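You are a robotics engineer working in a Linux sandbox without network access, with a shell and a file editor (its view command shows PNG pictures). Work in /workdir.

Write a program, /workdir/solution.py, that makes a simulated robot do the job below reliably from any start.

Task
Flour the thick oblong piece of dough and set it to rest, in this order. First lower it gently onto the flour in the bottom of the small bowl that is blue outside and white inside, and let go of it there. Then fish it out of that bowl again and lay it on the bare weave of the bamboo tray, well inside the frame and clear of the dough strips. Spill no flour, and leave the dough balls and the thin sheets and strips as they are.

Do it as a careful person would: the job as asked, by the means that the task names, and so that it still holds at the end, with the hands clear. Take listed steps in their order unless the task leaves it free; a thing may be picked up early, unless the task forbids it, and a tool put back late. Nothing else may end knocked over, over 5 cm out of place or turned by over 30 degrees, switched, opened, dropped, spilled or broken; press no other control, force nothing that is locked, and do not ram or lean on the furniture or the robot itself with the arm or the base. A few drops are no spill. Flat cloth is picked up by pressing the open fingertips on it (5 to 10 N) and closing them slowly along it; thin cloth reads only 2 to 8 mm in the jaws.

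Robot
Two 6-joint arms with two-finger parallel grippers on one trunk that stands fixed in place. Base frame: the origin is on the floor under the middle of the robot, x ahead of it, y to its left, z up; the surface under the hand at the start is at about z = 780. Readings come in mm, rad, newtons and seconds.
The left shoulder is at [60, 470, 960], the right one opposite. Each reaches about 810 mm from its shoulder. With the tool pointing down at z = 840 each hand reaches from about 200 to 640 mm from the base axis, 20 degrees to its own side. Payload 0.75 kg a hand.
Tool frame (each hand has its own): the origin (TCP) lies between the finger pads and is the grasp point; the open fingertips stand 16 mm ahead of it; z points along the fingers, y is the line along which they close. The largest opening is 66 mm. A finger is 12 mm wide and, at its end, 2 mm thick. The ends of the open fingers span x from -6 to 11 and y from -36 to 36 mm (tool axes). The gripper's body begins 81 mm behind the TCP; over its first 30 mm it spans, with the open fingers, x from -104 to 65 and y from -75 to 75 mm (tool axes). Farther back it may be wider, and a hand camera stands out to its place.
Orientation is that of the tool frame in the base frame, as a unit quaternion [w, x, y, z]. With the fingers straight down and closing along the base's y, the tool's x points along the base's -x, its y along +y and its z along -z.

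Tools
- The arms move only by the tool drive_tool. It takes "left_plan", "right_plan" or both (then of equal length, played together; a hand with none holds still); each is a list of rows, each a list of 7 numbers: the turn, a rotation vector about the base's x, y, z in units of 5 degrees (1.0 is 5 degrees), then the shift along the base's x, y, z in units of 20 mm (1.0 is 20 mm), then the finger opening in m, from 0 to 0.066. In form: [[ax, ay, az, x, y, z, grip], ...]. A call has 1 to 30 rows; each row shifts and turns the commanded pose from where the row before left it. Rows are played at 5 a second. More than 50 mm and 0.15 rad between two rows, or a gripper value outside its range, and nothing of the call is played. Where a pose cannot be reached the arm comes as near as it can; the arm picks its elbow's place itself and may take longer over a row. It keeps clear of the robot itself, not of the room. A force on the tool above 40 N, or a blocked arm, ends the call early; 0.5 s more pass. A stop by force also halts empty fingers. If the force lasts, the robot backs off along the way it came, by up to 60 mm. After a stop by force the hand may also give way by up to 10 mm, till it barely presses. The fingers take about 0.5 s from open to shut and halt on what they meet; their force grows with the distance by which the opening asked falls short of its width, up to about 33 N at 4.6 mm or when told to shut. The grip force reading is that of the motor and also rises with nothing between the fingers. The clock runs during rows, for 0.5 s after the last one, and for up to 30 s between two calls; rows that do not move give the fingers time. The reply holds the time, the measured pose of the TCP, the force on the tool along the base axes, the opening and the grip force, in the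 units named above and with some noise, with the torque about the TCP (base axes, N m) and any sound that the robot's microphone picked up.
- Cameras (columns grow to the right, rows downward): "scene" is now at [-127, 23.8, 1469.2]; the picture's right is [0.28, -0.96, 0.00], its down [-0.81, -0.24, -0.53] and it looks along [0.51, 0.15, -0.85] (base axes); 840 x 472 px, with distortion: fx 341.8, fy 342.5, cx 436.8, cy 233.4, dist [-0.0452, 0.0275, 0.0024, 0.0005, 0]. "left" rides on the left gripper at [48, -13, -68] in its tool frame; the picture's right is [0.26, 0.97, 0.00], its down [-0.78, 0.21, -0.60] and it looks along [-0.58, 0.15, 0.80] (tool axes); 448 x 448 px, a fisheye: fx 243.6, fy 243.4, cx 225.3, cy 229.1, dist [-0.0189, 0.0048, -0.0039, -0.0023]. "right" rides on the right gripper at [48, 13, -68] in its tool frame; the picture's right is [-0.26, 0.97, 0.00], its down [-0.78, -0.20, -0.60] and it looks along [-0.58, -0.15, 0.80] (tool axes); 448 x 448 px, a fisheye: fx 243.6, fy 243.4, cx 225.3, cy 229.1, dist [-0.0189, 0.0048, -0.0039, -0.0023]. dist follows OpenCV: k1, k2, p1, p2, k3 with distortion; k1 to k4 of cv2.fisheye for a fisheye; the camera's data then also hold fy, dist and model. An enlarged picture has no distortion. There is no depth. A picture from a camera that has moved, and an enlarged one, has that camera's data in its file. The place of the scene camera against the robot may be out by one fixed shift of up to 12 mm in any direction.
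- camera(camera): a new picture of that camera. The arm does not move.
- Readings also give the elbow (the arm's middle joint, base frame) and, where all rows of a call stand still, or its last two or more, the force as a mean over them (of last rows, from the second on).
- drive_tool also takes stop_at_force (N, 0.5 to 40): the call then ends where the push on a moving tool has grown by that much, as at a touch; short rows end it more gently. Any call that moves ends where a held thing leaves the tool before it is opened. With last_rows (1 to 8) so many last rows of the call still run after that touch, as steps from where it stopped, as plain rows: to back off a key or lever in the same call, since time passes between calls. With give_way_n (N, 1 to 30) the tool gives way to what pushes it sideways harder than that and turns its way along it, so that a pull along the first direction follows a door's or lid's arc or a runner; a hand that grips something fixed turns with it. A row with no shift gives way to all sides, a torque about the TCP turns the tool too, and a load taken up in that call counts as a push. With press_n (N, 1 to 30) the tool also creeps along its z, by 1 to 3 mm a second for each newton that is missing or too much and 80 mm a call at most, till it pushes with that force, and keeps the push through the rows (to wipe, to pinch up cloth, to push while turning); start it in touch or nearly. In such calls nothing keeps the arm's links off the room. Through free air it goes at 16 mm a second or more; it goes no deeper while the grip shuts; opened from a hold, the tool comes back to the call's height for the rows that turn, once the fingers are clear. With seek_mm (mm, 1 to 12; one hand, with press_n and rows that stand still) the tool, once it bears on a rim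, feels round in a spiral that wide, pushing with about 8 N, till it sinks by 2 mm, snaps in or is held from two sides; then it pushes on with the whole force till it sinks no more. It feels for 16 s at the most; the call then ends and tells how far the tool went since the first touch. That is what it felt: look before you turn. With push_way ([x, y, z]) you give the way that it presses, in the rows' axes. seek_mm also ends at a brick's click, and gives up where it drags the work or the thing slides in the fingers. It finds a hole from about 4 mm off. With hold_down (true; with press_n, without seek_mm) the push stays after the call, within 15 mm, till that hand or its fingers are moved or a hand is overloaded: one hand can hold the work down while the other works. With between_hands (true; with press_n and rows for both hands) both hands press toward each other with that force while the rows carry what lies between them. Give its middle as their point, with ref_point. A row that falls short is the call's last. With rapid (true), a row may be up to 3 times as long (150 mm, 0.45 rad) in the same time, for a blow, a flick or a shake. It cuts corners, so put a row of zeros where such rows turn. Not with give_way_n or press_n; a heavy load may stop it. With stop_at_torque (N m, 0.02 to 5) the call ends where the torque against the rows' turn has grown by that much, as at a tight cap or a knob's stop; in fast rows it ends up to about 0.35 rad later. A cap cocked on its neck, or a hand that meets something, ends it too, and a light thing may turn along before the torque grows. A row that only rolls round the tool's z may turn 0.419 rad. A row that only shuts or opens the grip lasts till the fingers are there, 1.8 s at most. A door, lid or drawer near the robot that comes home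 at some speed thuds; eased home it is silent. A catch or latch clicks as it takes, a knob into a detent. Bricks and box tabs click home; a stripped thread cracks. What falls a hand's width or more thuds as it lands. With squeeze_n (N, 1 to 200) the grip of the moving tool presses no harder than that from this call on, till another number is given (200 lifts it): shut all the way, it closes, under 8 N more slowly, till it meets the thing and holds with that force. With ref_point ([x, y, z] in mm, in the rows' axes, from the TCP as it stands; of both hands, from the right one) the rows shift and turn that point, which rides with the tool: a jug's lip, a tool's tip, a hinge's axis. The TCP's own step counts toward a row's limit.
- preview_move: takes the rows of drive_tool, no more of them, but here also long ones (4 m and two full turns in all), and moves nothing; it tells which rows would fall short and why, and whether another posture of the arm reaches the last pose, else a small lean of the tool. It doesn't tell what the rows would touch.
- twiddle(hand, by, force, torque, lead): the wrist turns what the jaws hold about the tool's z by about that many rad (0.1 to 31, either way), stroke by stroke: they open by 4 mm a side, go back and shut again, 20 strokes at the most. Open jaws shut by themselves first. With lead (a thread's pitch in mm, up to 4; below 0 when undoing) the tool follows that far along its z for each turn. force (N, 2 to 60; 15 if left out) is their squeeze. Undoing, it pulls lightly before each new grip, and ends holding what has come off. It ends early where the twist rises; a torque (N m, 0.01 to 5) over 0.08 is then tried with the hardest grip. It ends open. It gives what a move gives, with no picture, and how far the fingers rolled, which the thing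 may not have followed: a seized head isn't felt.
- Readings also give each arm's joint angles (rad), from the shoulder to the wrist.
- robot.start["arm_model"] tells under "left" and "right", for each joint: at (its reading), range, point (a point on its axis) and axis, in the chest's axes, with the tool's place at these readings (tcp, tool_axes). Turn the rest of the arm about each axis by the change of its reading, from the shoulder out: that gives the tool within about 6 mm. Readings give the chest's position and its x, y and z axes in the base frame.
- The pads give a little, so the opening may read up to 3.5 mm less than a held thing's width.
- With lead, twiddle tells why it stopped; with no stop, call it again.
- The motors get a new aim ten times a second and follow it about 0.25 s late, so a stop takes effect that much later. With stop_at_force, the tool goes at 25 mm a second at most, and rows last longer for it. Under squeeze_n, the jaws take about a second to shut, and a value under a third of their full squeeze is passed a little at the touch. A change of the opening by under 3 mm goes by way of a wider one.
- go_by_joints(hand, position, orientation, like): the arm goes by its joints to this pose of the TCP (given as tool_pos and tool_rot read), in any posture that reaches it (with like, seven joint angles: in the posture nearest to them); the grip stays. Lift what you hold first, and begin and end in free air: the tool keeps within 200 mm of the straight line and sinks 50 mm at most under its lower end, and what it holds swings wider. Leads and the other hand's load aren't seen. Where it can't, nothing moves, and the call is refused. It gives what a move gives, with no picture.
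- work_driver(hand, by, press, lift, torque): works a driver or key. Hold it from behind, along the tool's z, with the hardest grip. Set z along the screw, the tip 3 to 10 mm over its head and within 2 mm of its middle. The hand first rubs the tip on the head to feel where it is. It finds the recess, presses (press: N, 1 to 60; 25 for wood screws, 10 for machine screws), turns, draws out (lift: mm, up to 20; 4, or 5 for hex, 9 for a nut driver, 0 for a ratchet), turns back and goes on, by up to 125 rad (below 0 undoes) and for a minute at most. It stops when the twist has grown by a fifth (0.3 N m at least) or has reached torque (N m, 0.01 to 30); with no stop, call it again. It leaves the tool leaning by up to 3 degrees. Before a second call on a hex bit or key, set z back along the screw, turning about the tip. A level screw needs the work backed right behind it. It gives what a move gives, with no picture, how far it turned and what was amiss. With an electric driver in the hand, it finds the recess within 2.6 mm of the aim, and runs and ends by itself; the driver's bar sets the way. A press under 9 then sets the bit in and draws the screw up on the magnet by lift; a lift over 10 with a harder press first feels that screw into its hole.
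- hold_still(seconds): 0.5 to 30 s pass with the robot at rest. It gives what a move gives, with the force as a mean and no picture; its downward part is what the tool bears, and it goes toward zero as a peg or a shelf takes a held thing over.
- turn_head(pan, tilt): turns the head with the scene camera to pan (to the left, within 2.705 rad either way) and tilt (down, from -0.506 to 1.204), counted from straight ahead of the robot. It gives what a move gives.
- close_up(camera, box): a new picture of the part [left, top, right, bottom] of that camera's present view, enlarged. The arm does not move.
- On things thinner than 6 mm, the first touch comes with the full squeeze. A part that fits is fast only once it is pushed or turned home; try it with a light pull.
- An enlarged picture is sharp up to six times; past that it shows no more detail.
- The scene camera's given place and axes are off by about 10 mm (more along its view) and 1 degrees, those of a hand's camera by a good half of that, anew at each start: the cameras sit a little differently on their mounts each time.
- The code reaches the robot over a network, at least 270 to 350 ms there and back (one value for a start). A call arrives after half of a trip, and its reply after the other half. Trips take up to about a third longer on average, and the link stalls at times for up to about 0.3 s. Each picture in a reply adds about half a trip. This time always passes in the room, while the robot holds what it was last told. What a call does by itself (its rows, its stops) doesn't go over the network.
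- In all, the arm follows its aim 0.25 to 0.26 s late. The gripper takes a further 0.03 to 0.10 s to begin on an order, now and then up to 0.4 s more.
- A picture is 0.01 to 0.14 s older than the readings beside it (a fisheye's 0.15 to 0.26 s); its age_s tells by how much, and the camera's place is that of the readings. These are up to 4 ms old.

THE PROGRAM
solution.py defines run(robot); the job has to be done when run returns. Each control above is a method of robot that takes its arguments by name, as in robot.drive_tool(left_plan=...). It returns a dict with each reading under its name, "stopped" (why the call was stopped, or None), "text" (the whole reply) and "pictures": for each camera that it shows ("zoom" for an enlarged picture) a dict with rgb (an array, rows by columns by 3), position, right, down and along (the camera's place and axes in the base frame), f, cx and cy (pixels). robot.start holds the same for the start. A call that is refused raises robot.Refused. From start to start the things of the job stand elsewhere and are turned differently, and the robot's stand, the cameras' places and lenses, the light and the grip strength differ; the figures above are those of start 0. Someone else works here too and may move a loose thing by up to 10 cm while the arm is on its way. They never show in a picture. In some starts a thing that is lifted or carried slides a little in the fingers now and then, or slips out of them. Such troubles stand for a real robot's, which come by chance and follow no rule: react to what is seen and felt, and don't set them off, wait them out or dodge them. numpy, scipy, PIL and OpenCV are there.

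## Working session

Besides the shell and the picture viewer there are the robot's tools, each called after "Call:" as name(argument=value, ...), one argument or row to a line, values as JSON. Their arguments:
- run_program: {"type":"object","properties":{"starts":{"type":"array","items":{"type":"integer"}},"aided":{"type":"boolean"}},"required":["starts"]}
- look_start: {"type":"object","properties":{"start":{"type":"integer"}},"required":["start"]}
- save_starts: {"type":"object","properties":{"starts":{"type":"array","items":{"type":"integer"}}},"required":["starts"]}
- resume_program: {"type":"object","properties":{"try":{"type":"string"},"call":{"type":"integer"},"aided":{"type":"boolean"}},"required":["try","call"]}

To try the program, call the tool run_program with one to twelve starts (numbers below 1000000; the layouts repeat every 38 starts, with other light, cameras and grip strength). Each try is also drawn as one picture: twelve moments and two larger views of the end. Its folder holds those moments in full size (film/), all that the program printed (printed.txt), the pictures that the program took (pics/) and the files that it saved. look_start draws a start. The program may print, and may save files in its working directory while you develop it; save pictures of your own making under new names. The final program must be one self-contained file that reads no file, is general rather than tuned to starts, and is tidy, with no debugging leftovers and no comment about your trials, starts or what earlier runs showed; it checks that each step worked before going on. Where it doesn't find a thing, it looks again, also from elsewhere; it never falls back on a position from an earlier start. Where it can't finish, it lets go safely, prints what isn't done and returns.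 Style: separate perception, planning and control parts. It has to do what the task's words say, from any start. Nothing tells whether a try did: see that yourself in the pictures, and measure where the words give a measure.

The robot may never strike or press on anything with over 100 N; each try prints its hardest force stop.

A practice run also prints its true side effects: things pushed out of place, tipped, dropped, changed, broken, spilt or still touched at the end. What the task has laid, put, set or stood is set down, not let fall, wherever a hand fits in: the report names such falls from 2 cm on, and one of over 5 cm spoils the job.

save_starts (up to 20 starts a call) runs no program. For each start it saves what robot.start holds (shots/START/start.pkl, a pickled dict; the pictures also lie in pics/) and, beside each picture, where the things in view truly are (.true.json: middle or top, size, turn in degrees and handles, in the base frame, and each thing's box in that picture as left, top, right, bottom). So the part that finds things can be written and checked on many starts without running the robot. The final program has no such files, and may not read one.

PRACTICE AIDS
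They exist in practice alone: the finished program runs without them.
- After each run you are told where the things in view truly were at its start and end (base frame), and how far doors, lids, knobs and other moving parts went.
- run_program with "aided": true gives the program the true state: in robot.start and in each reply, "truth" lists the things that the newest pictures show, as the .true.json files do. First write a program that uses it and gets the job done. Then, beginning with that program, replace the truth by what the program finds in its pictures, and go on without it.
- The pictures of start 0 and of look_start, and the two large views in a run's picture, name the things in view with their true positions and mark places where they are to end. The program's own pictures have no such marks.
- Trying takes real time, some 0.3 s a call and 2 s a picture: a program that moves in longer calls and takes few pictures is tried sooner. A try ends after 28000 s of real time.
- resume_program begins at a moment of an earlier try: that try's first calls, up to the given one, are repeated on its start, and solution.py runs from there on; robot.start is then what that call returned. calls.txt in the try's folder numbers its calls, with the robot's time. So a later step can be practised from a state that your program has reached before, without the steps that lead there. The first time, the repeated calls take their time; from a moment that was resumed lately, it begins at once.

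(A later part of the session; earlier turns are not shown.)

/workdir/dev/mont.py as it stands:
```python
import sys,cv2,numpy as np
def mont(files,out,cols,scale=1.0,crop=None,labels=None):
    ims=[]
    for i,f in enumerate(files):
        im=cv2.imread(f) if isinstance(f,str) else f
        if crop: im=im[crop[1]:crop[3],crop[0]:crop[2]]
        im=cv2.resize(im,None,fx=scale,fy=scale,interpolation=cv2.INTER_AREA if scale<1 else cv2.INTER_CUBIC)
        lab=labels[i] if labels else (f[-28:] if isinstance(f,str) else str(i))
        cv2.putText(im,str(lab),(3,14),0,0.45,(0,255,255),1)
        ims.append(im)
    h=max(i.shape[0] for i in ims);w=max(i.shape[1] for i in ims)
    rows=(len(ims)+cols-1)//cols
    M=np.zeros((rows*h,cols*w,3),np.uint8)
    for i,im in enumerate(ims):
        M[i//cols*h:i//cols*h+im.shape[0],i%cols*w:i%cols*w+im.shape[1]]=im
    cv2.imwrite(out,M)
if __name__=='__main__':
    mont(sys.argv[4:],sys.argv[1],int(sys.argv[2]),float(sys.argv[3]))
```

```bash
cd /workdir; cat src/a_head.py src/b_cam.py src/c_bowl.py src/e_scene.py
```

```text
"""Flour the thick piece of dough in the small bowl and lay it on the bamboo tray.

Lengths are in mm and angles in rad, in the robot's base frame, unless noted.
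"""
from collections import namedtuple
from contextlib import suppress
from itertools import cycle

import cv2
import numpy as np
from scipy import ndimage
from scipy.optimize import least_squares, minimize
from scipy.spatial.transform import Rotation

UP = np.array([0.0, 0.0, 1.0])
TIPS = np.array([0.0, 0.0, 16.0])    # between the fingertips, in the tool's axes
FULL_GAP = 66.0                      # widest opening of the jaws

TABLE_Z = 780.0
TABLE_FRONT = np.array([330.0, 0.0])  # the part of the table between the arms
RIM_Z = TABLE_Z + 68.0               # the small bowl
RIM_RADIUS = 74.0
BOWL_Z = TABLE_Z + 23.0              # with the fingertips this high, a held dough meets the flour
WEAVE_Z = TABLE_Z + 9.0              # the tray
DOUGH_THICKNESS = 9.0
DOUGH_RADIUS = 49.0                  # from its middle to its corners


class Trouble(Exception):
    """A step did not work; the job looks again and goes on from what it sees."""


class Lost(Trouble):
    """The jaws are empty where they should hold the dough."""


# ======================================================================
# Geometry
# ======================================================================

def rotation(vector):
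    return cv2.Rodrigues(np.asarray(vector, float))[0]


def rotation_vector(matrix):
    return cv2.Rodrigues(matrix)[0].ravel()


def wrap(angle, period=2 * np.pi):
    return (angle + period / 2) % period - period / 2


def direction(angle):
    return np.array([np.cos(angle), np.sin(angle)])


def bearing(vector):
    return float(np.arctan2(vector[1], vector[0]))


def at_height(xy, z):
    xy = np.asarray(xy, float)[..., :2]
    return np.concatenate([xy, np.full(xy.shape[:-1] + (1,), float(z))], -1)


def grid(centre, half, step):
    xs, ys = (np.arange(-h, h + 1, step) for h in np.broadcast_to(half, 2))
    return np.stack(np.meshgrid(xs, ys), -1).reshape(-1, 2) + centre


def tool_axes(heading, lean=0.0):
    """Fingers down, the tool's x along the heading, and the fingers leaning towards it."""
    return rotation(UP * heading) @ np.diag([1.0, -1.0, -1.0]) @ rotation([0.0, lean, 0.0])


def split_axes(axes):
    """Heading and tilt (a level rotation vector) of a tool that points roughly down."""
    axis = np.cross(-UP, axes[:, 2])
    size = np.linalg.norm(axis)
    tilt = axis * np.arctan2(size, -axes[2, 2]) / max(size, 1e-9)
    return bearing(rotation(-tilt) @ axes[:, 0]), tilt


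class Kinematics:
    """One arm's six moving joints, from robot.start["arm_model"]."""

    LEVER = 200.0        # weighs angles against lengths
    RESERVE = 20.0       # the arm stays this much short of full stretch

    def __init__(self, start, side):
        model = start["arm_model"][side]
        chest = np.array(start["chest position"], float)
        axes = np.array(model["axis"], float)
        self.used = np.flatnonzero(np.linalg.norm(axes, axis=1) > 0.5)
        self.axes = axes[self.used] / np.linalg.norm(axes[self.used], axis=1, keepdims=True)
        self.points = np.array(model["point"], float)[self.used] + chest
        self.home = np.array(model["at"], float)[self.used]
        self.limits = np.array(model["range"], float)[self.used]
        self.home_tcp = np.array(model["tcp"], float) + chest
        self.home_axes = Rotation.from_matrix(np.array(model["tool_axes"]).T).as_matrix()
        self.shoulder, elbow, wrist = self.points[[1, 2, 4]]
        self.reach = np.linalg.norm(elbow - self.shoulder) + np.linalg.norm(wrist - elbow) - self.RESERVE
        self.hand_length = np.linalg.norm(self.home_tcp - wrist) + TIPS[2]

    def spare_reach(self, tips, axes):
        return self.reach - np.linalg.norm(tips - self.hand_length * axes[:, 2] - self.shoulder)

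    def lean_out(self, tips, axes):
        """The axes, leant away from the shoulder just so far that the fingertips get to their place."""
        pivot = np.cross(tips - self.shoulder, UP)
        step = rotation(0.002 * pivot / np.linalg.norm(pivot))
        for _ in range(400):
            if self.spare_reach(tips, axes) >= 0:
                break
            axes = step @ axes
        return axes

    def forward(self, joints):
        """TCP, tool axes and Jacobian."""
        turn, shift, axes, points = np.eye(3), np.zeros(3), [], []
        for axis, point, angle in zip(self.axes, self.points, joints - self.home):
            axes.append(turn @ axis)
            points.append(turn @ point + shift)
            step = rotation(axis * angle)
            shift = shift + turn @ (point - step @ point)
            turn = turn @ step
        tcp = turn @ self.home_tcp + shift
        axes = np.array(axes)
        jacobian = np.vstack([np.cross(axes, tcp - np.array(points)).T, axes.T * self.LEVER])
        return tcp, turn @ self.home_axes, jacobian

    def inverse(self, tcp, axes, seed):
        joints = np.array(seed, float)
        for _ in range(40):
            now_tcp, now_axes, jacobian = self.forward(joints)
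            miss = np.r_[tcp - now_tcp, self.LEVER * rotation_vector(axes @ now_axes.T)]
            if np.linalg.norm(miss) < 0.05:
                break
            step = np.linalg.solve(jacobian.T @ jacobian + 20 * np.eye(6), jacobian.T @ miss)
            joints = np.clip(joints + step / max(1.0, np.abs(step).max() / 0.3), *self.limits.T)
        return joints


# ======================================================================
# Perception: cameras
# ======================================================================

Shot = namedtuple("Shot", "picture gap loaded")


def camera_pose(picture):
    axes = np.array([picture["right"], picture["down"], picture["along"]], float).T
    return np.array(picture["position"], float), Rotation.from_matrix(axes).as_matrix()


class View:
    """A picture with the camera that took it."""

    def __init__(self, picture, pose=None):
        self.rgb = np.ascontiguousarray(picture["rgb"], np.uint8)
        self.position, self.axes = pose or camera_pose(picture)
        self.focal = np.array([picture["f"], picture.get("fy", picture["f"])], float)
        self.centre = np.array([picture["cx"], picture["cy"]], float)
        self.fisheye = picture.get("model") == "fisheye"
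        self.dist = np.array(picture.get("dist", np.zeros(5)), float)
        self.clear = np.ones(self.rgb.shape[:2], np.uint8)     # pixels that show the room

    def _fisheye_radius(self, angle):
        k, square = self.dist, angle * angle
        return angle * (1 + square * (k[0] + square * (k[1] + square * (k[2] + square * k[3]))))

    def pixels(self, local):
        """Pixels of points given in the camera's own axes."""
        x, y, z = local[..., 0], local[..., 1], local[..., 2]
        if self.fisheye:
            radius = np.hypot(x, y) + 1e-9
            gain = self._fisheye_radius(np.minimum(np.arctan2(radius, z), 1.4)) / radius
            return np.stack([x * gain, y * gain], -1) * self.focal + self.centre
        k = self.dist
        x, y = (np.clip(v / np.maximum(z, 1e-3), -3, 3) for v in (x, y))
        square = x * x + y * y
        gain = 1 + square * (k[0] + square * (k[1] + square * k[4]))
        u = x * gain + 2 * k[2] * x * y + k[3] * (square + 2 * x * x)
        v = y * gain + 2 * k[3] * x * y + k[2] * (square + 2 * y * y)
        return np.stack([u, v], -1) * self.focal + self.centre

    def project(self, points):
        return self.pixels((np.asarray(points, float) - self.position) @ self.axes)

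    def box_around(self, points):
        pixels = self.project(points)
        return [int(v) for v in np.clip([pixels.min(0), pixels.max(0)], 0, self.rgb.shape[1::-1]).ravel()]

    def sample(self, points):
        """Colours at an array of points, and whether each of them is in clear sight."""
        pixels = self.project(points)
        return lookup(self.rgb, pixels), lookup(self.clear, pixels) > 0.99


def lookup(image, pixels):
    """Interpolated values of an image at a two-dimensional array of pixels."""
    pixels = pixels.astype(np.float32)
    return cv2.remap(np.asarray(image, np.float32), pixels[..., 0], pixels[..., 1], cv2.INTER_LINEAR)


class TopView:
    """A view redrawn on a level plane, with columns along x and rows along y."""

    def __init__(self, view, centre, half, z, step):
        self.step = step
        self.corner = np.asarray(centre, float)[:2] - np.asarray(half, float)
        xs, ys = (np.arange(0, 2 * h, step) for h in np.broadcast_to(half, 2))
        self.xy = np.stack(np.meshgrid(xs, ys), -1) + self.corner
        self.rgb, self.seen = view.sample(at_height(self.xy, z))

    def place(self, pixel):
        return self.corner + self.step * np.asarray(pixel, float)

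    def pixel(self, xy):
        return (np.asarray(xy, float) - self.corner) / self.step

    def mask(self, outline):
        corners = np.round(self.pixel(outline)).astype(np.int32)
        return cv2.fillPoly(np.zeros(self.seen.shape, np.uint8), [corners], 1) > 0


def log_colour(rgb):
    return np.log(np.asarray(rgb, np.float32) + 8.0)


def disc(radius):
    size = 2 * int(round(radius)) + 1
    return cv2.getStructuringElement(cv2.MORPH_ELLIPSE, (size, size))


class HandCamera:
    """A hand's camera. It learns its true mount from the outline of the fingers."""

    # The outline of a finger near its tip, in the tool's axes; y counts outwards from the pad.
    OUTLINE = np.array([[11.4, 17.8, -18.0], [5.4, 0.1, 16.0], [-5.4, 0.1, 16.3], [-26.6, 6.0, -42.0]])
    # Rough bodies that hide the room from the camera.
    FINGER_TIP = [(x, y, z) for xs, ys, z in (((-6, 6), (0, 3), 17), ((-24, 14), (4, 25), -32))
                  for x in xs for y in ys]
    FINGER_BASE = [(x, y, z) for x in (-31, 15) for y in (4, 30) for z in (-32, -75)]
    LOAD = at_height(direction(np.arange(12) * np.pi / 6).T * (19, 28) + (27, 0), TIPS[2])
    FIELD = 1.0          # half angle of the useful part of the fisheye

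    def __init__(self, picture, tcp, axes):
        self.lens = View(picture)
        self.given_place = axes.T @ (self.lens.position - tcp)
        self.given_axes = axes.T @ self.lens.axes
        self.error = np.zeros(6)         # shift, then turn in degrees, in the tool's axes

    def _mount(self, error):
        return self.given_place + error[:3], rotation(np.radians(error[3:])) @ self.given_axes

    def _pixels(self, points, error):
        place, axes = self._mount(error)
        return self.lens.pixels((points - place) @ axes)

    @staticmethod
    def _both_fingers(points, gap):
        points = np.asarray(points, float) + [0.0, gap / 2, 0.0]
        return np.array([points, points * [1, -1, 1]])

    def _contrast(self, images, error, shifts, width):
        """Mean contrast across the fingers' outline, for each further shift of the mount."""
        jumps = []
        for image, gap in images:
            corners = self._both_fingers(self.OUTLINE, gap)
            for edge, count in enumerate((14, 6, 20)):
                part = np.linspace(0.08, 0.92, count)[:, None]
                points = corners[:, edge, None] * (1 - part) + corners[:, edge + 1, None] * part
                pixels = self._pixels(points - shifts[:, None, None], error)
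                across = np.gradient(pixels, axis=2)[..., ::-1] * [1, -1]
                across *= width / np.linalg.norm(across, axis=-1, keepdims=True)
                sides = [lookup(image, (pixels + s * across).reshape(len(shifts), -1, 2)) for s in (1, -1)]
                jumps.append(np.abs(sides[0] - sides[1]).mean(-1))
        jumps = np.concatenate(jumps, 1)
        return (jumps / (jumps + 0.4)).mean(1)

    def calibrate(self, shots):
        """Fits the mount to pictures that show the fingers before something pale."""
        images = [(cv2.GaussianBlur(log_colour(shot.picture["rgb"]), (0, 0), 0.8), shot.gap) for shot in shots]
        steps = np.arange(-16.0, 16.1, 1.6)
        shifts = np.stack(np.meshgrid(steps, steps, steps), -1).reshape(-1, 3)
        shifts = shifts[np.linalg.norm(shifts, axis=1) < 19]
        best = shifts[np.argsort(-self._contrast(images, np.zeros(6), shifts, 3.0))[:3]]

        def cost(error):
            return 0.002 * np.sum(error[3:] ** 2) - self._contrast(images, error, np.zeros((1, 3)), 1.3)[0]

        fits = [minimize(cost, np.r_[shift, 0, 0, 0], method="L-BFGS-B", options={"eps": 0.05, "maxiter": 15})
                for shift in best]
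        self.error = min(fits, key=lambda fit: fit.fun).x

    def read_pose(self, picture):
        """The fingertips and the tool's axes as they were read with a picture."""
        position, axes = camera_pose(picture)
        axes = axes @ self.given_axes.T
        return position + axes @ (TIPS - self.given_place), axes

    def pose(self, tips, axes):
        """The camera's place and axes for a pose of the fingertips."""
        place, turn = self._mount(self.error)
        return tips + axes @ (place - TIPS), axes @ turn

    def clear_pixels(self, view, gap, loaded):
        """Where a plain or enlarged picture shows the room rather than the hand and its load."""
        clear = np.zeros(self.lens.clear.shape, np.uint8)
        cv2.circle(clear, tuple(int(c) for c in self.lens.centre), int(self.FIELD * self.lens.focal[0]), 1, -1)
        bodies = [*self._both_fingers(self.FINGER_TIP, gap), *self._both_fingers(self.FINGER_BASE, gap)]
        for points in bodies + [self.LOAD] * loaded:
            points = ((points[:, None] + points[None]) / 2).reshape(-1, 3)
            cv2.fillConvexPoly(clear, cv2.convexHull(self._pixels(points, self.error).astype(np.int32)), 0)
        clear = cv2.erode(clear, disc(2))
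        if view.fisheye:
            return clear
        lines = at_height((np.dstack(np.indices(view.clear.shape)[::-1]) - view.centre) / view.focal, 1.0)
        return lookup(clear, self.lens.pixels(lines))


class HandError:
    """How a hand truly lies against its readings: a tilt that swings with the arm, and a height."""

    def __init__(self, shoulder, values=(0.0, 0.0, 0.0, 0.0)):
        self.shoulder = shoulder
        self.tilt, self.lift = np.radians(values[:3]), values[3] * UP

    def _turn(self, tips):
        return rotation(rotation(UP * bearing(tips - self.shoulder)) @ self.tilt)

    def to_true(self, tips, axes):
        return tips + self.lift, self._turn(tips) @ axes

    def to_read(self, tips, axes):
        return tips - self.lift, self._turn(tips).T @ axes


# ======================================================================
# Perception: the bowl
# ======================================================================

Rim = namedtuple("Rim", "middle points")
Sighting = namedtuple("Sighting", "picture lines middle")    # with the lines of sight to the rim, in camera axes


def bowl_candidates(view, centre, half):
    """Middles of pale discs as large as the bowl's rim, the clearest first."""
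    top = TopView(view, centre, np.asarray(half) + 100.0, RIM_Z, 3.0)
    pale = cv2.GaussianBlur(log_colour(top.rgb.min(-1)), (0, 0), 0.8)
    score, count = np.zeros(pale.shape), np.zeros(pale.shape)
    for angle in np.arange(32) * np.pi / 16:
        shifts = [-np.round(direction(angle)[::-1] * (RIM_RADIUS + d) / top.step).astype(int) for d in (-11, 11)]
        inner, outer = (np.roll(pale, shift, (0, 1)) for shift in shifts)
        seen = np.roll(top.seen, shifts[0], (0, 1)) & np.roll(top.seen, shifts[1], (0, 1))
        score += seen * np.clip(inner - outer, -0.6, 0.6) / 0.6
        count += seen
    score /= np.maximum(count, 8)
    peaks = np.argwhere((score == ndimage.maximum_filter(score, 21)) & (score > 0.55))
    middles = []
    for row, column in sorted(peaks, key=lambda p: -score[tuple(p)]):
        near = np.linalg.norm(top.xy - top.xy[row, column], axis=-1) < 30
        middle = top.xy[near & (score > score[row, column] - 0.05)].mean(0)
        if all(np.linalg.norm(middle - other) > 30 for other in middles):
            middles.append(middle)
    return middles


def fit_circle(points, middle, radius, scatter):
    def misses(circle):
        return np.linalg.norm(points - circle[:2], axis=1) - circle[2]

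    fit = least_squares(misses, np.r_[middle, radius], loss="cauchy", f_scale=scatter)
    return fit.x[:2], fit.x[2], fit.fun


def trace_rim(view, middle):
    """The rim's middle and points on it, or None unless such a circle shows wherever the view is clear."""
    spokes = direction(np.arange(120) * np.pi / 60).T
    radius = RIM_RADIUS
    for span in (16.0, 6.0):
        radii = radius + np.arange(-span, span, 0.25)
        rgb, seen = view.sample(at_height(middle + spokes[:, None] * radii[:, None], RIM_Z))
        seen = ndimage.minimum_filter1d(seen, 13, axis=1)
        fall = -ndimage.gaussian_filter1d(rgb[..., 0], 3.0, axis=1, order=1) * seen
        strength = fall.max(1)
        good = strength > max(1.0, 0.2 * np.percentile(strength, 90))
        if good.sum() < 15:
            return None
        points = (middle + spokes * radii[fall.argmax(1), None])[good]
        middle, radius, misses = fit_circle(points, middle, radius, span / 8)
    points = points[np.abs(misses) < 2.0]
    if len(points) < max(22, 0.7 * seen[:, len(radii) // 2].sum()) or abs(radius - RIM_RADIUS) > 10:
        return None
    return Rim(middle, at_height(points, RIM_Z))


def is_blue_outside(view, middle):
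    angles = bearing(view.position[:2] - middle) + np.linspace(-0.7, 0.7, 20)
    spots = middle + direction(angles).T[:, None] * (RIM_RADIUS + np.arange(0.0, 14.0))[:, None]
    colour = log_colour(view.sample(at_height(spots, RIM_Z))[0])
    return np.median((colour[..., 2] - colour[..., 0]).max(1)) > 0.15


def find_rims(view, centre, half):
    return filter(None, (trace_rim(view, middle) for middle in bowl_candidates(view, centre, half)))


def find_rim(view, near):
    """The bowl's rim in a view from above, or None."""
    return max(find_rims(view, near, 110.0), key=lambda rim: len(rim.points), default=None)


def find_bowl(view, centre, half):
    """The middle of the blue and white bowl in a view from the side, or None."""
    return next((rim.middle for rim in find_rims(view, centre, half)
                 if len(rim.points) > 80 and is_blue_outside(view, rim.middle)), None)


def fit_hand_error(camera, shoulder, sightings, middle):
    """The hand's error that makes one level circle of all sightings of the rim, its middle and the misfit."""
    poses = [camera.read_pose(sighting.picture) for sighting in sightings]

    def misses(values):
        error, parts = HandError(shoulder, values), []
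        for pose, sighting in zip(poses, sightings):
            position, axes = camera.pose(*error.to_true(*pose))
            lines = sighting.lines @ axes.T
            points = position + lines * (RIM_Z - position[2]) / lines[:, 2:]
            parts.append(np.linalg.norm(points[:, :2] - values[4:], axis=1) - RIM_RADIUS)
        return np.concatenate(parts)

    fit = least_squares(misses, np.r_[np.zeros(4), middle], loss="soft_l1", f_scale=0.4)
    return HandError(shoulder, fit.x), fit.x[4:], np.sqrt(np.mean(fit.fun ** 2))


class Scene:
    """What one picture of the head camera shows of the table."""

    CENTRE = np.array([600.0, 130.0])
    HALF = np.array([480.0, 650.0])

    def __init__(self, view):
        self.view = view
        self.top = TopView(view, self.CENTRE, self.HALF, TABLE_Z + DOUGH_THICKNESS, 2.0)
        self.bowl = find_bowl(view, TABLE_FRONT, (300.0, 500.0))
        self.weave = find_weave(self.top)
        self.complete = self.bowl is not None and self.weave is not None

    def dough(self, shoulders, expected):
        """The dough, looked for wherever a hand could get to, or None."""
        in_bowl = find_dough_in_bowl(self.view, self.bowl)
        if in_bowl is not None and expected is not None and np.linalg.norm(expected - self.bowl) < 150:
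            return in_bowl
        in_the_open = find_dough(self.top, 0.45, shoulders[:, :2], 750.0)
        return in_bowl if in_the_open is None else in_the_open

    def free_room(self, dough):
        """A map of the distance to things other than the table, the tray and the dough itself."""
        free = bare_table(self.top) | (np.linalg.norm(self.top.xy - dough, axis=-1) < DOUGH_RADIUS + 10)
        return ndimage.distance_transform_edt(free) * self.top.step
```

```bash
cd /workdir; cat dev/cc2.py dev/cc3.py dev/lib.py dev/build.sh; ls runs/174_start1149/pics; cat runs/174_start1149/printed.txt
```

```text
from lib import *
from multiprocessing import Pool
import os
def cands(top):
    rgb = cv2.GaussianBlur(top.rgb, (0, 0), 1.2); colour = log_colour(rgb)
    yellow = np.minimum(rgb[..., 0], rgb[..., 1]) - rgb[..., 2]; unlike_wood = colour[..., 1] - 0.75 * colour[..., 0]
    for k,(feature, contrast) in enumerate(((np.sqrt(rgb[..., 1]), 0.5), (yellow, 8.0), (unlike_wood, 0.04))):
        for contour, sharpness in sharp_outlines(top, feature, (1800, 5600), contrast):
            width, length = box_sides(top, contour); area = cv2.contourArea(contour) * top.step ** 2
            if width < 38 or length > 120 or area < 0.4 * width * length or sharpness<0.3: continue
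            m=filled(top, contour); ring=(cv2.dilate(m.astype(np.uint8),disc(12/top.step))>0)&~m&top.seen
            yield [sharpness*min(1,area/2500),*middle_of(top.place(contour[:,0])),*np.median(colour[m], axis=0),area,k,*np.median(colour[ring], axis=0)]
def mk(d):
    t=TopView.__new__(TopView); t.__dict__.update(d); t.rgb=t.rgb.astype(np.float32); return t
def one(d):
    out=[]
    T=[x for x in pickle.load(open(d+'/tops.pkl','rb')) if x[2]!='bowl' and x[3] is not None]
    S=[x for x in T if x[1]['step']==2.0]; H=[x for x in T if x[1]['step']!=2.0]
    for i,t,a,res in S[1:2]+S[2:3]+S[3:][-1:]+H:
        out.append((d[14:],i,t['step']==2.0,middle_of(res),a,np.array(list(cands(mk(t)))).reshape(-1,11)))
    return out
if __name__=='__main__':
    D={d.split('start')[-1]:d for d in sorted(glob.glob('/workdir/runs/*_start*')) if os.path.exists(d+'/tops.pkl') and int(d[14:17])>=60}
    cv2.setNumThreads(1); print(len(D))
    pickle.dump(sum(Pool().map(one,list(D.values())),[]),open('/tmp/cc2.pkl','wb'))
from lib import *
R=pickle.load(open('/tmp/cc2.pkl','rb'))
def feats(c): return dict(score=c[:,0],gr=c[:,4]-c[:,3],gb=c[:,4]-c[:,5],rb=c[:,3]-c[:,5],yel=(c[:,3]+c[:,4])/2-c[:,5],dG=c[:,4]-c[:,9],dR=c[:,3]-c[:,8],G=np.exp(c[:,4]))
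for scene in (True,False):
    T=[];F=[];nm=[];fn=[]
    for r,i,s,mid,a,c in R:
        if s!=scene: continue
        near=np.linalg.norm(c[:,1:3]-mid,axis=1)
        t=c[near<2]
        if len(t): T.append(t[t[:,0].argmax()]); nm.append((r,i))
        ok=np.array([np.linalg.norm(p-np.array(a[1]),axis=1).min()<a[2] for p in c[:,1:3]],bool)
        f=c[(near>40)&(c[:,0]>a[0])&ok&(c[:,4]-c[:,9]>0.25)]
        F+=list(f); fn+=[(r,i)]*len(f)
    T=np.array(T);F=np.array(F).reshape(-1,11); print('scene' if scene else 'hand',len(T),len(F))
    for k,v in feats(T).items(): print('  ',k,np.percentile(v,[0,.5,2,50,98,99.5,100]),nm[v.argmin()], '| false',np.percentile(feats(F)[k],[0,5,50,95,100]) if len(F) else '')
    f=feats(F); m=(f['rb']>-0.02)&(f['G']>60)
    for j in np.flatnonzero(m)[np.argsort(-F[m,0])][:14]: print('     ',fn[j],F[j,1:3].round(),{k:round(float(v[j]),2) for k,v in f.items()})
    print(m.sum())
import glob,pickle,json,sys,time
for f in sorted(glob.glob('/workdir/src/*.py')): exec(open(f).read())
from mont import mont
np.set_printoptions(precision=2,suppress=True,linewidth=200)
def start(s): return pickle.load(open(f'/workdir/shots/{s}/start.pkl','rb'))
def truth(s):
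    T={}
    for c in ['scene','left','right']:
        for t in json.load(open(f'/workdir/shots/{s%38}/pics/000_{c}.true.json'))['things']: T.setdefault(t['name'],t)
    return T
def log(run): return pickle.load(open(f'/workdir/runs/{run}/log.pkl','rb'))
def pics(L,cam): return [(i,r['pictures'][cam]) for i,(n,k,r) in enumerate(L) if cam in r.get('pictures',{})]
def pose(r,h):
    q=r[h+'_tool_rot']; return np.array(r[h+'_tool_pos'],float),Rotation.from_quat(list(q[1:])+[q[0]]).as_matrix()
def last(L,i):
    while 'left_tool_pos' not in L[i][2]: i-=1
    return L[i][2]
def bgr(a,g=1): return np.ascontiguousarray((255*(np.clip(a[...,::-1],0,255)/255.)**g).astype(np.uint8))
class _Lk: pass
def hview(L,i):
    """hand view of call i as the program had it"""
    side,p=list(L[i][2]['pictures'].items())[0]
    lk=_Lk(); lk.readings=L[0][2]; a=Arm(lk,side)
    d=p.get('dbg')
    if d is None:
        d=dict([q['dbg'] for j,q in pics(L,side) if j<i and 'dbg' in q][-1]); d['gap']=last(L,i)[side+'_finger_gap']; d['loaded']=d['gap']<15
    a.camera.error=d['mount']; a.error=HandError(a.shoulder,d['err'])
    return a.view(Shot(p,d['gap'],d['loaded']))
def true(L,i,name='flatt'):
    for j in range(i%len(L),-1,-1):
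        for t in L[j][2].get('truth') or []:
            if t['name'].startswith(name): return t
def gray(f,lo,hi): return cv2.applyColorMap(np.clip((f-lo)/(hi-lo)*255,0,255).astype(np.uint8),cv2.COLORMAP_TURBO)
def filepic(path):
    d=json.load(open(path[:-4]+'.json')); d['rgb']=cv2.imread(path)[...,::-1].copy(); return d
#!/bin/bash
cd /workdir
if [ "$1" = final ]; then cat src/*.py > solution.py; else cat src/*.py dev/wrap.py > solution.py; fi
python -c "import ast;ast.parse(open('/workdir/solution.py').read())" && wc -l solution.py
000_left.json
000_left.png
000_right.json
000_right.png
000_scene.json
000_scene.png
005_scene.json
005_scene.png
006_zoom.json
006_zoom.png
008_scene.json
008_scene.png
009_zoom.json
009_zoom.png
011_scene.json
011_scene.png
012_zoom.json
012_zoom.png
014_scene.json
014_scene.png
015_zoom.json
015_zoom.png
017_scene.json
017_scene.png
018_zoom.json
018_zoom.png
020_scene.json
020_scene.png
021_zoom.json
021_zoom.png
024_right.json
024_right.png
026_right.json
026_right.png
029_right.json
029_right.png
031_right.json
031_right.png
037_zoom.json
037_zoom.png
039_scene.json
039_scene.png
040_zoom.json
040_zoom.png
042_scene.json
042_scene.png
043_zoom.json
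043_zoom.png
045_scene.json
045_scene.png
046_zoom.json
046_zoom.png
048_scene.json
048_scene.png
049_zoom.json
049_zoom.png
051_scene.json
051_scene.png
052_zoom.json
052_zoom.png
054_scene.json
054_scene.png
055_zoom.json
055_zoom.png
057_scene.json
057_scene.png
058_zoom.json
058_zoom.png
060_scene.json
060_scene.png
061_zoom.json
061_zoom.png
063_scene.json
063_scene.png
064_zoom.json
064_zoom.png
066_right.json
066_right.png
069_right.json
069_right.png
071_right.json
071_right.png
073_right.json
073_right.png
Looking again, since the dough is not in sight.
Looking again, since the dough is not in sight.
Looking again, since the dough is not in sight.
Looking again, since the dough is not in sight.
Looking again, since the dough is not in sight.
Looking again, since the dough is not in sight.
Looking again, since the dough is not in sight.
Looking again, since the dough is not in sight.
Looking again, since the dough is not in sight.
Looking again, since the dough is not in sight.
Looking again, since the dough is not in sight.
Looking again, since the dough is not in sight.
Looking again, since the dough is not in sight.
Looking again, since the dough is not in sight.
Looking again, since the right hand does not see the dough.
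Not done: the dough is neither floured nor seen to rest well inside the tray.
```

```bash
cd /workdir; cat src/f_plan.py src/g_arm.py
```

```text
# ======================================================================
# Planning
# ======================================================================

Grasp = namedtuple("Grasp", "place yaw width")
Site = namedtuple("Site", "place z in_bowl crease", defaults=[None])
Crease = namedtuple("Crease", "offset yaw")      # the line where the jaws let go, from the middle of the bowl

OPEN_LEAN = np.radians(30.0)     # the most that the fingers lean on open ground
BOWL_LEAN = np.radians(20.0)     # and in the bowl, where more would bring the hand onto the rim
LEAN_SLACK = np.radians(6.0)     # allowed on top where a close look moves the goal
CREASE_WIDTH = 24.0              # the most that the fold spreads at the fingertips' level once it is let go


def site_at(scene, place):
    if np.linalg.norm(place - scene.bowl) < 50:
        return Site(scene.bowl, BOWL_Z, True)
    on_tray = depth_inside(cv2.convexHull(np.float32(scene.weave)), [place])[0] > 0
    return Site(place, WEAVE_Z if on_tray else TABLE_Z, False)


def posture(arm, site, yaw):
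    """Axes and least lean of a hand whose level jaws close across the yaw."""
    tips = at_height(site.place, site.z)
    middle = outward_yaw(arm, site.place) + np.pi
    heading = middle + wrap(yaw - middle, np.pi)
    for lean in np.radians(np.arange(0.0, 45.0, 0.5)):
        axes = tool_axes(heading, -lean)
        if arm.spare_reach(tips, axes) >= 0:
            break
    return axes, lean


def outward_yaw(arm, place):
    return bearing(place - arm.shoulder[:2])


def lean_at(arm, site, yaw=None):
    return posture(arm, site, outward_yaw(arm, site.place) if yaw is None else yaw)[1]


def can_work_at(arm, site, yaw=None):
    return lean_at(arm, site, yaw) <= (BOWL_LEAN if site.in_bowl else OPEN_LEAN)


def yaw_for(arms, site):
    """The way to lay the dough so that each of the arms that can work there does so with little lean."""
    arms = [arm for arm in arms if can_work_at(arm, site)] or arms[:1]

    def cost(yaw):
        turns = [wrap(yaw - outward_yaw(arm, site.place), np.pi) for arm in arms]
        return max(lean_at(arm, site, yaw) for arm in arms) + 0.02 * np.sum(np.square(turns))

    return min(np.radians(np.arange(0.0, 180.0, 5.0)), key=cost)


def span_across(outline, place, yaw, band):
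    """The dough's two edges along the closing line, within a band about that line."""
    along, across = ((outline - place) @ np.array([direction(yaw), direction(yaw + np.pi / 2)]).T).T
    across = across[np.abs(along) < band]
    return (across.min(), across.max()) if len(across) else (-FULL_GAP, FULL_GAP)


def centred_grasp(outline, place, yaw, band):
    low, high = span_across(outline, place, yaw, band)
    return Grasp(place + direction(yaw + np.pi / 2) * (low + high) / 2, yaw, high - low)


def plan_grasp(dough, crease=None):
    """Across the dough where it is narrowest near its middle; in a bowl, always across its length."""
    outline, bowl = dough
    middle = middle_of(outline)
    yaws = np.radians(np.arange(0.0, 180.0, 2.0))
    if bowl is not None:
        moments = cv2.moments(cv2.convexHull((outline - middle).astype(np.float32)))
        yaws = [bearing((moments["mu20"] - moments["mu02"], 2 * moments["mu11"])) / 2]
    grasps = [centred_grasp(outline, middle + shift * direction(yaw), yaw, 8.0)
              for yaw in yaws for shift in np.arange(-12.0, 12.1, 2.0)]
    best = min(grasps, key=lambda grasp: grasp.width + 0.03 * np.sum((grasp.place - middle) ** 2))
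    return best if crease is None else onto_crease(best, bowl, crease)


def onto_crease(grasp, bowl, crease):
    """The grasp moved to where the jaws let go, which is more exact, unless the dough has shifted since."""
    across = direction(crease.yaw + np.pi / 2)
    shift = (bowl + crease.offset - grasp.place) @ across
    if abs(shift) > 8 or abs(wrap(grasp.yaw - crease.yaw, np.pi)) > 0.25:
        return grasp
    return Grasp(grasp.place + shift * across, crease.yaw, min(grasp.width, CREASE_WIDTH))


def overreach(arm, places):
    return np.maximum(0.0, np.linalg.norm(places - arm.shoulder[:2], axis=-1) - arm.kinematics.reach + 10)


def tray_site(arms, weave):
    """A place on the bare weave, far from the frame and the strips and in easy reach."""
    places = grid(middle_of(weave), 220.0, 8.0)
    room = depth_inside(weave, places)
    strain = np.min([overreach(arm, places) for arm in arms], axis=0)
    score = np.minimum(room, 90 + 0.4 * (room - 90)) - 0.004 * strain ** 2
    return Site(places[np.argmax(score)], WEAVE_Z, False)


def relay_site(arms, scene, dough):
    """Bare table where one hand can leave the dough for the other."""
    places = grid(TABLE_FRONT + (50.0, 0.0), (70.0, 200.0), 8.0)
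    room = lookup(scene.free_room(dough), scene.top.pixel(places)[None])[0]
    room = np.minimum(room, np.linalg.norm(places - scene.bowl, axis=1) - RIM_RADIUS - 15)
    score = np.minimum(room, 75 + 0.1 * (room - 75)) - sum(0.002 * overreach(arm, places) ** 2 for arm in arms)
    return Site(places[np.argmax(score)], TABLE_Z, False)


def detour(scene, start, goal):
    """A point to pass on the way, so that the load stays over the table and the tray."""
    top = scene.top
    free = bare_table(top) | (np.linalg.norm(top.xy - start, axis=-1) < DOUGH_RADIUS + 10)
    free |= ndimage.distance_transform_edt(~top.mask(scene.weave)) * top.step < 50
    sight = at_height(scene.bowl, RIM_Z) - scene.view.position
    behind_bowl = scene.bowl + sight[:2] * (TABLE_Z - RIM_Z) / sight[2]
    free |= np.linalg.norm(top.xy - behind_bowl, axis=-1) < RIM_RADIUS + 22
    room = ndimage.distance_transform_edt(free) * top.step
    points = grid((start + goal) / 2, np.abs(goal - start) / 2, 15.0)
    cost = 0.0
    for end in (start, goal):
        leg = np.linspace(end, points, 20)
        crowding = np.maximum(0.0, 1 - lookup(room, top.pixel(leg)) / 90).mean(0)
        cost = cost + np.linalg.norm(points - end, axis=1) * (1 + 4 * crowding)
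    return points[np.argmin(cost)]


# ======================================================================
# Control: the arms and the head
# ======================================================================

class Link:
    """The robot with its newest readings."""

    def __init__(self, robot):
        self.robot = robot
        self.readings = robot.start

    def call(self, name, **arguments):
        try:
            reply = getattr(self.robot, name)(**arguments)
        except self.robot.Refused as refusal:
            raise Trouble(f"{name} was refused: {refusal}") from refusal
        if "left_tool_pos" in reply:
            self.readings = reply
        return reply

    def picture(self, camera, box=None):
        if box is None:
            return self.call("camera", camera=camera)["pictures"][camera]
        return self.call("close_up", camera=camera, box=box)["pictures"]["zoom"]


class Arm:
    """Brings the fingertips to true poses, allowing for the play that friction gives the joints."""

    PLAY = np.array([0.006, 0.042, 0.018, 0.009, 0.011, 0.006]) / 2
    ROW_SHIFT = 45.0
    ROW_TURN = 0.14
    MOST_LEAN = np.radians(45.0)
    FULL_SQUEEZE = 200.0     # N
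    HOLDING_SQUEEZE = 2.0
    CLOSING_SQUEEZE = 4.0
    FIRM_HOLD = 1.3          # a thin fold that is held with less may work loose
    NECK_GAP = 8.6           # here the jaws meet a fold that has been held before
    PINCH_GAP = 4.5          # jaws that get closer than this with no force are empty
    LEAST_STEP = 3.1         # the jaws do not follow smaller steps
    JAW_STEP = 3.6           # a row

    def __init__(self, link, side):
        self.link, self.side = link, side
        self.kinematics = Kinematics(link.readings, side)
        self.shoulder = self.kinematics.shoulder
        self.camera = HandCamera(link.readings["pictures"][side], *self._read_tcp())
        self.error = HandError(self.shoulder)
        self.calibrated = False
        self.lead = np.zeros(6)          # how far each joint's aim is ahead of it, within its play
        self.asked_gap = self.sent_gap = FULL_GAP
        self.asked_squeeze = self.sent_squeeze = self.FULL_SQUEEZE
        self.holding = False
        self.parked = False

    def _reading(self, name):
        return np.array(self.link.readings[f"{self.side}_{name}"], float)

    def _read_tcp(self):
        return self._reading("tool_pos"), Rotation.from_quat(np.roll(self._reading("tool_rot"), -1)).as_matrix()

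    def _joints(self):
        return self.kinematics.inverse(*self._read_tcp(), self._reading("joint angles")[self.kinematics.used])

    @property
    def pose(self):
        tcp, axes = self._read_tcp()
        return self.error.to_true(tcp + axes @ TIPS, axes)

    @property
    def tips(self):
        return self.pose[0]

    @property
    def gap(self):
        return float(np.clip(self._reading("finger_gap"), 0.0, FULL_GAP))

    @property
    def slack(self):
        """Whether the jaws have closed as far as asked and press on nothing."""
        return self.gap < self.asked_gap + 2 and self._reading("finger_force") < 0.45

    def spare_reach(self, tips, axes):
        return self.kinematics.spare_reach(*self.error.to_read(tips, axes))

    def shoot(self, box=None):
        return Shot(self.link.picture(self.side, box), self.gap, self.holding)

    def view(self, shot, error=None):
        pose = (error or self.error).to_true(*self.camera.read_pose(shot.picture))
        view = View(shot.picture, self.camera.pose(*pose))
        view.clear = self.camera.clear_pixels(view, shot.gap, shot.loaded)
        return view

    def _path(self, tips, axes, step):
        """TCP poses, as they should read, along a straight line; the wrist rolls within its range."""
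        ends = []
        for place, turn in (self.pose, (tips, axes)):
            heading, tilt = split_axes(turn)
            middle = bearing(place - self.shoulder) + np.pi
            ends.append(np.r_[place, tilt, middle + wrap(heading - middle)])
        change = ends[1] - ends[0]
        count = int(max(np.linalg.norm(change[:3]) / step, np.linalg.norm(change[3:]) / 0.1)) + 1
        for state in np.linspace(*ends, count + 1)[1:]:
            place, turn = self.error.to_read(state[:3], rotation(state[3:6]) @ tool_axes(state[6]))
            turn = self.kinematics.lean_out(place, turn)
            yield place - turn @ TIPS, turn

    def _rows(self, shift, turn=np.zeros(3)):
        count = int(max(np.linalg.norm(shift) / self.ROW_SHIFT, np.linalg.norm(turn) / self.ROW_TURN)) + 1
        return [np.r_[np.degrees(turn) / 5, shift / 20] / count] * count

    def _with_jaws(self, rows):
        """The rows with an opening that goes slowly to the asked one, and more rows where that takes longer."""
        count = max(1, int(abs(self.asked_gap - self.sent_gap) / self.JAW_STEP))
        rows = rows + [np.zeros(6)] * (count - len(rows))
        gaps = np.interp(np.arange(len(rows)) + 1, [0, count], [self.sent_gap, self.asked_gap])
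        return np.c_[rows, gaps / 1000].tolist()

    def _is_harmless(self, stop):
        """Dough that yields is reported as having left the jaws, and a stretched arm's friction as a level force."""
        stretched = self.spare_reach(*self.pose) < 15 and abs(self._reading("force")[2]) < 15
        return "left the tool" in stop or ("force" in stop and stretched)

    def _drive(self, rows):
        """Plays the rows. False if they were cut short with nothing amiss."""
        rows, jaw_range = self._with_jaws(rows), sorted((self.sent_gap, self.asked_gap))
        unchanged = (self.sent_gap, self.sent_squeeze) == (self.asked_gap, self.asked_squeeze)
        options = {} if unchanged else {"squeeze_n": self.asked_squeeze}
        self.sent_gap, self.sent_squeeze, self.parked = self.asked_gap, self.asked_squeeze, False
        for first in range(0, len(rows), 30):
            plan = {f"{self.side}_plan": rows[first:first + 30]}
            stop = self.link.call("drive_tool", **plan, **options)["stopped"]
            if stop:
                self.link.call("hold_still", seconds=0.5)
                self.lead, self.sent_gap = np.zeros(6), np.clip(self.gap, *jaw_range)
            if stop and not self._is_harmless(stop):
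                raise Trouble(f"the {self.side} arm {stop}")
            tightened = self.holding and self._tighten_if_slack()
            if stop or tightened:
                return False
        return True

    def _tighten_if_slack(self):
        if self.slack:
            self.link.call("hold_still", seconds=0.5)
        if not self.slack:
            return False
        if self.asked_gap < self.PINCH_GAP:
            self.holding = False
            raise Lost(f"the {self.side} hand has lost the dough")
        self.asked_gap -= self.LEAST_STEP
        self._drive([np.zeros(6)] * 4)
        return True

    def _go(self, tips, axes, step):
        kinematics = self.kinematics
        (tcp, turn), joints = self._read_tcp(), self._joints()
        lead, run, rows = self.lead, np.zeros(6), []
        ahead = kinematics.forward(joints)[2] @ lead
        rest = joints
        for next_tcp, next_turn in self._path(tips, axes, step):
            joints = kinematics.inverse(next_tcp, next_turn, joints)
            change = np.where(np.abs(joints - rest) > 0.0008 + 0.1 * self.PLAY, joints - rest, 0.0)
            rest = rest + change
            run = np.where(change * run < 0, 0.0, run) + change
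            lead = np.where(change != 0, np.sign(change) * self.PLAY, lead)
            next_ahead = kinematics.forward(joints)[2] @ lead
            extra = next_ahead - ahead
            rows += self._rows(next_tcp - tcp + extra[:3],
                               rotation_vector(next_turn @ turn.T) + extra[3:] / kinematics.LEVER)
            tcp, turn, ahead = next_tcp, next_turn, next_ahead
        if not self._drive(rows):
            return False
        short = joints - self._joints()
        dragged = np.abs(run) > np.abs(short) + 0.002
        self.lead = np.where(dragged, lead, np.clip(lead + short, -self.PLAY, self.PLAY))
        return True

    def move(self, tips, axes, step=30.0):
        """Goes straight to a pose, by about `step` a row, leaning out where the arm is too short."""
        if -self.kinematics.lean_out(tips, axes)[2, 2] < np.cos(self.MOST_LEAN):
            raise Trouble(f"the place is too far for the {self.side} hand")
        if not any(self._go(tips, axes, step) for _ in range(3)) or np.linalg.norm(self.tips - tips) > 45:
            raise Trouble(f"the {self.side} hand did not get to its place")

    def rise(self, z, step=15.0):
        tips, axes = self.pose
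        if tips[2] < z - 3:
            self.move(at_height(tips, z), axes, step)

    def _work_jaws(self, gap):
        self.asked_gap = gap
        if not any(self._drive([]) or abs(self.gap - gap) < 3 for _ in range(4)):
            raise Trouble(f"the {self.side} hand's jaws do not move")

    def _squeeze(self, gap):
        """Follows the yielding dough towards the gap. Returns the force of the hold.

        The jaws follow by jerks, so the squeeze is eased before the dough leaves the ground.
        """
        self.asked_gap, self.holding, forces = gap, True, []
        for squeeze in (self.CLOSING_SQUEEZE, self.CLOSING_SQUEEZE, self.HOLDING_SQUEEZE):
            self.asked_squeeze = squeeze
            self._drive([])
            forces.append(self._reading("finger_force"))
        return np.mean(forces[1:])

    def grip(self, sliding_gap, holding_gap):
        """Slides the fingers together, which raises a fold, and holds that."""
        self._work_jaws(sliding_gap)
        self._squeeze(holding_gap)

    def pinch(self):
        """Closes on a standing fold by steps, so as not to jolt it, and more closely if the hold is weak."""
        for steps in (2, 1, 0):
            self._work_jaws(self.NECK_GAP + steps * self.JAW_STEP)
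        if self._squeeze(self.PINCH_GAP) < self.FIRM_HOLD:
            self._squeeze(self.PINCH_GAP - self.LEAST_STEP)

    def let_go(self, gap):
        self.holding, self.sent_gap, self.asked_squeeze = False, self.gap, self.FULL_SQUEEZE
        self._work_jaws(gap)
        if self.gap < gap / 2:
            raise Trouble(f"the {self.side} hand did not open")

    def _relax(self):
        """Takes each joint's aim back to where the joint is, so that the hand neither creeps nor presses."""
        ahead = self.kinematics.forward(self._joints())[2] @ self.lead
        self.lead = np.zeros(6)
        self._drive(self._rows(-ahead[:3], -ahead[3:] / self.kinematics.LEVER))

    def ease_down(self, z, lowest):
        """Sinks to just above z, then by small steps till two in a row stall, and rests lightly there.

        Returns whether that happened above the lowest level.
        """
        self.sink(self.tips[2] - z - 4)
        pressed = 0.0
        while pressed < 3:
            aim = self.tips[2] - 2.0
            if aim < lowest - 1:
                return False
            self.sink(2.0)
            short = self.tips[2] - aim
            pressed = pressed + short if short > 1.5 else 0.0
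        self.sink(-pressed)
        self._relax()
        return True

    def sink_to(self, z):
        """Sinks by small steps to z, unless something bears the hand before."""
        allowed = self.tips[2] - z + 7
        while self.tips[2] > z + 1 and allowed > 0:
            depth = min(4.0, self.tips[2] - z)
            self.sink(depth)
            allowed -= depth
        self._relax()

    def sink(self, depth):
        """Lowers the aim straight down, which leaves the joints' play as it is."""
        count = int(abs(depth) / 4) + 1
        self._drive(self._rows(-depth / count * UP) * count)

    def park(self):
        """Up and aside, out of the head camera's sight of the table."""
        if not self.parked:
            self.rise(RIM_Z + 60)
            place = self.shoulder + [240.0, 90.0 * np.sign(self.shoulder[1]), 80.0]
            self.move(place, tool_axes(np.pi), 40.0)
            self.parked = True


class Head:
    """The head camera. Its aim is trued on a thing whose place a hand has measured."""

    POSES = ((0.1, 0.85), (-0.1, 0.95), (0.3, 0.8))
    WORK_AREA = ((200, 0), (260, -330), (500, -420), (260, 330), (520, 740), (1000, 400))

    def __init__(self, link):
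        self.link = link
        self.poses = cycle(self.POSES)
        self.box = None
        self.correction = np.eye(3)

    def look_elsewhere(self):
        pan, tilt = next(self.poses)
        self.link.call("turn_head", pan=pan, tilt=tilt)
        self.box = View(self.link.picture("scene")).box_around(at_height(self.WORK_AREA, TABLE_Z))

    def shoot(self):
        if self.box is None:
            self.look_elsewhere()
        return self.link.picture("scene", self.box)

    def view(self, picture):
        position, axes = camera_pose(picture)
        return View(picture, (position, self.correction @ axes))

    def true_up(self, view, seen, measured):
        a, b = ((point - view.position) / np.linalg.norm(point - view.position) for point in (seen, measured))
        self.correction = rotation(np.cross(a, b)) @ self.correction
```

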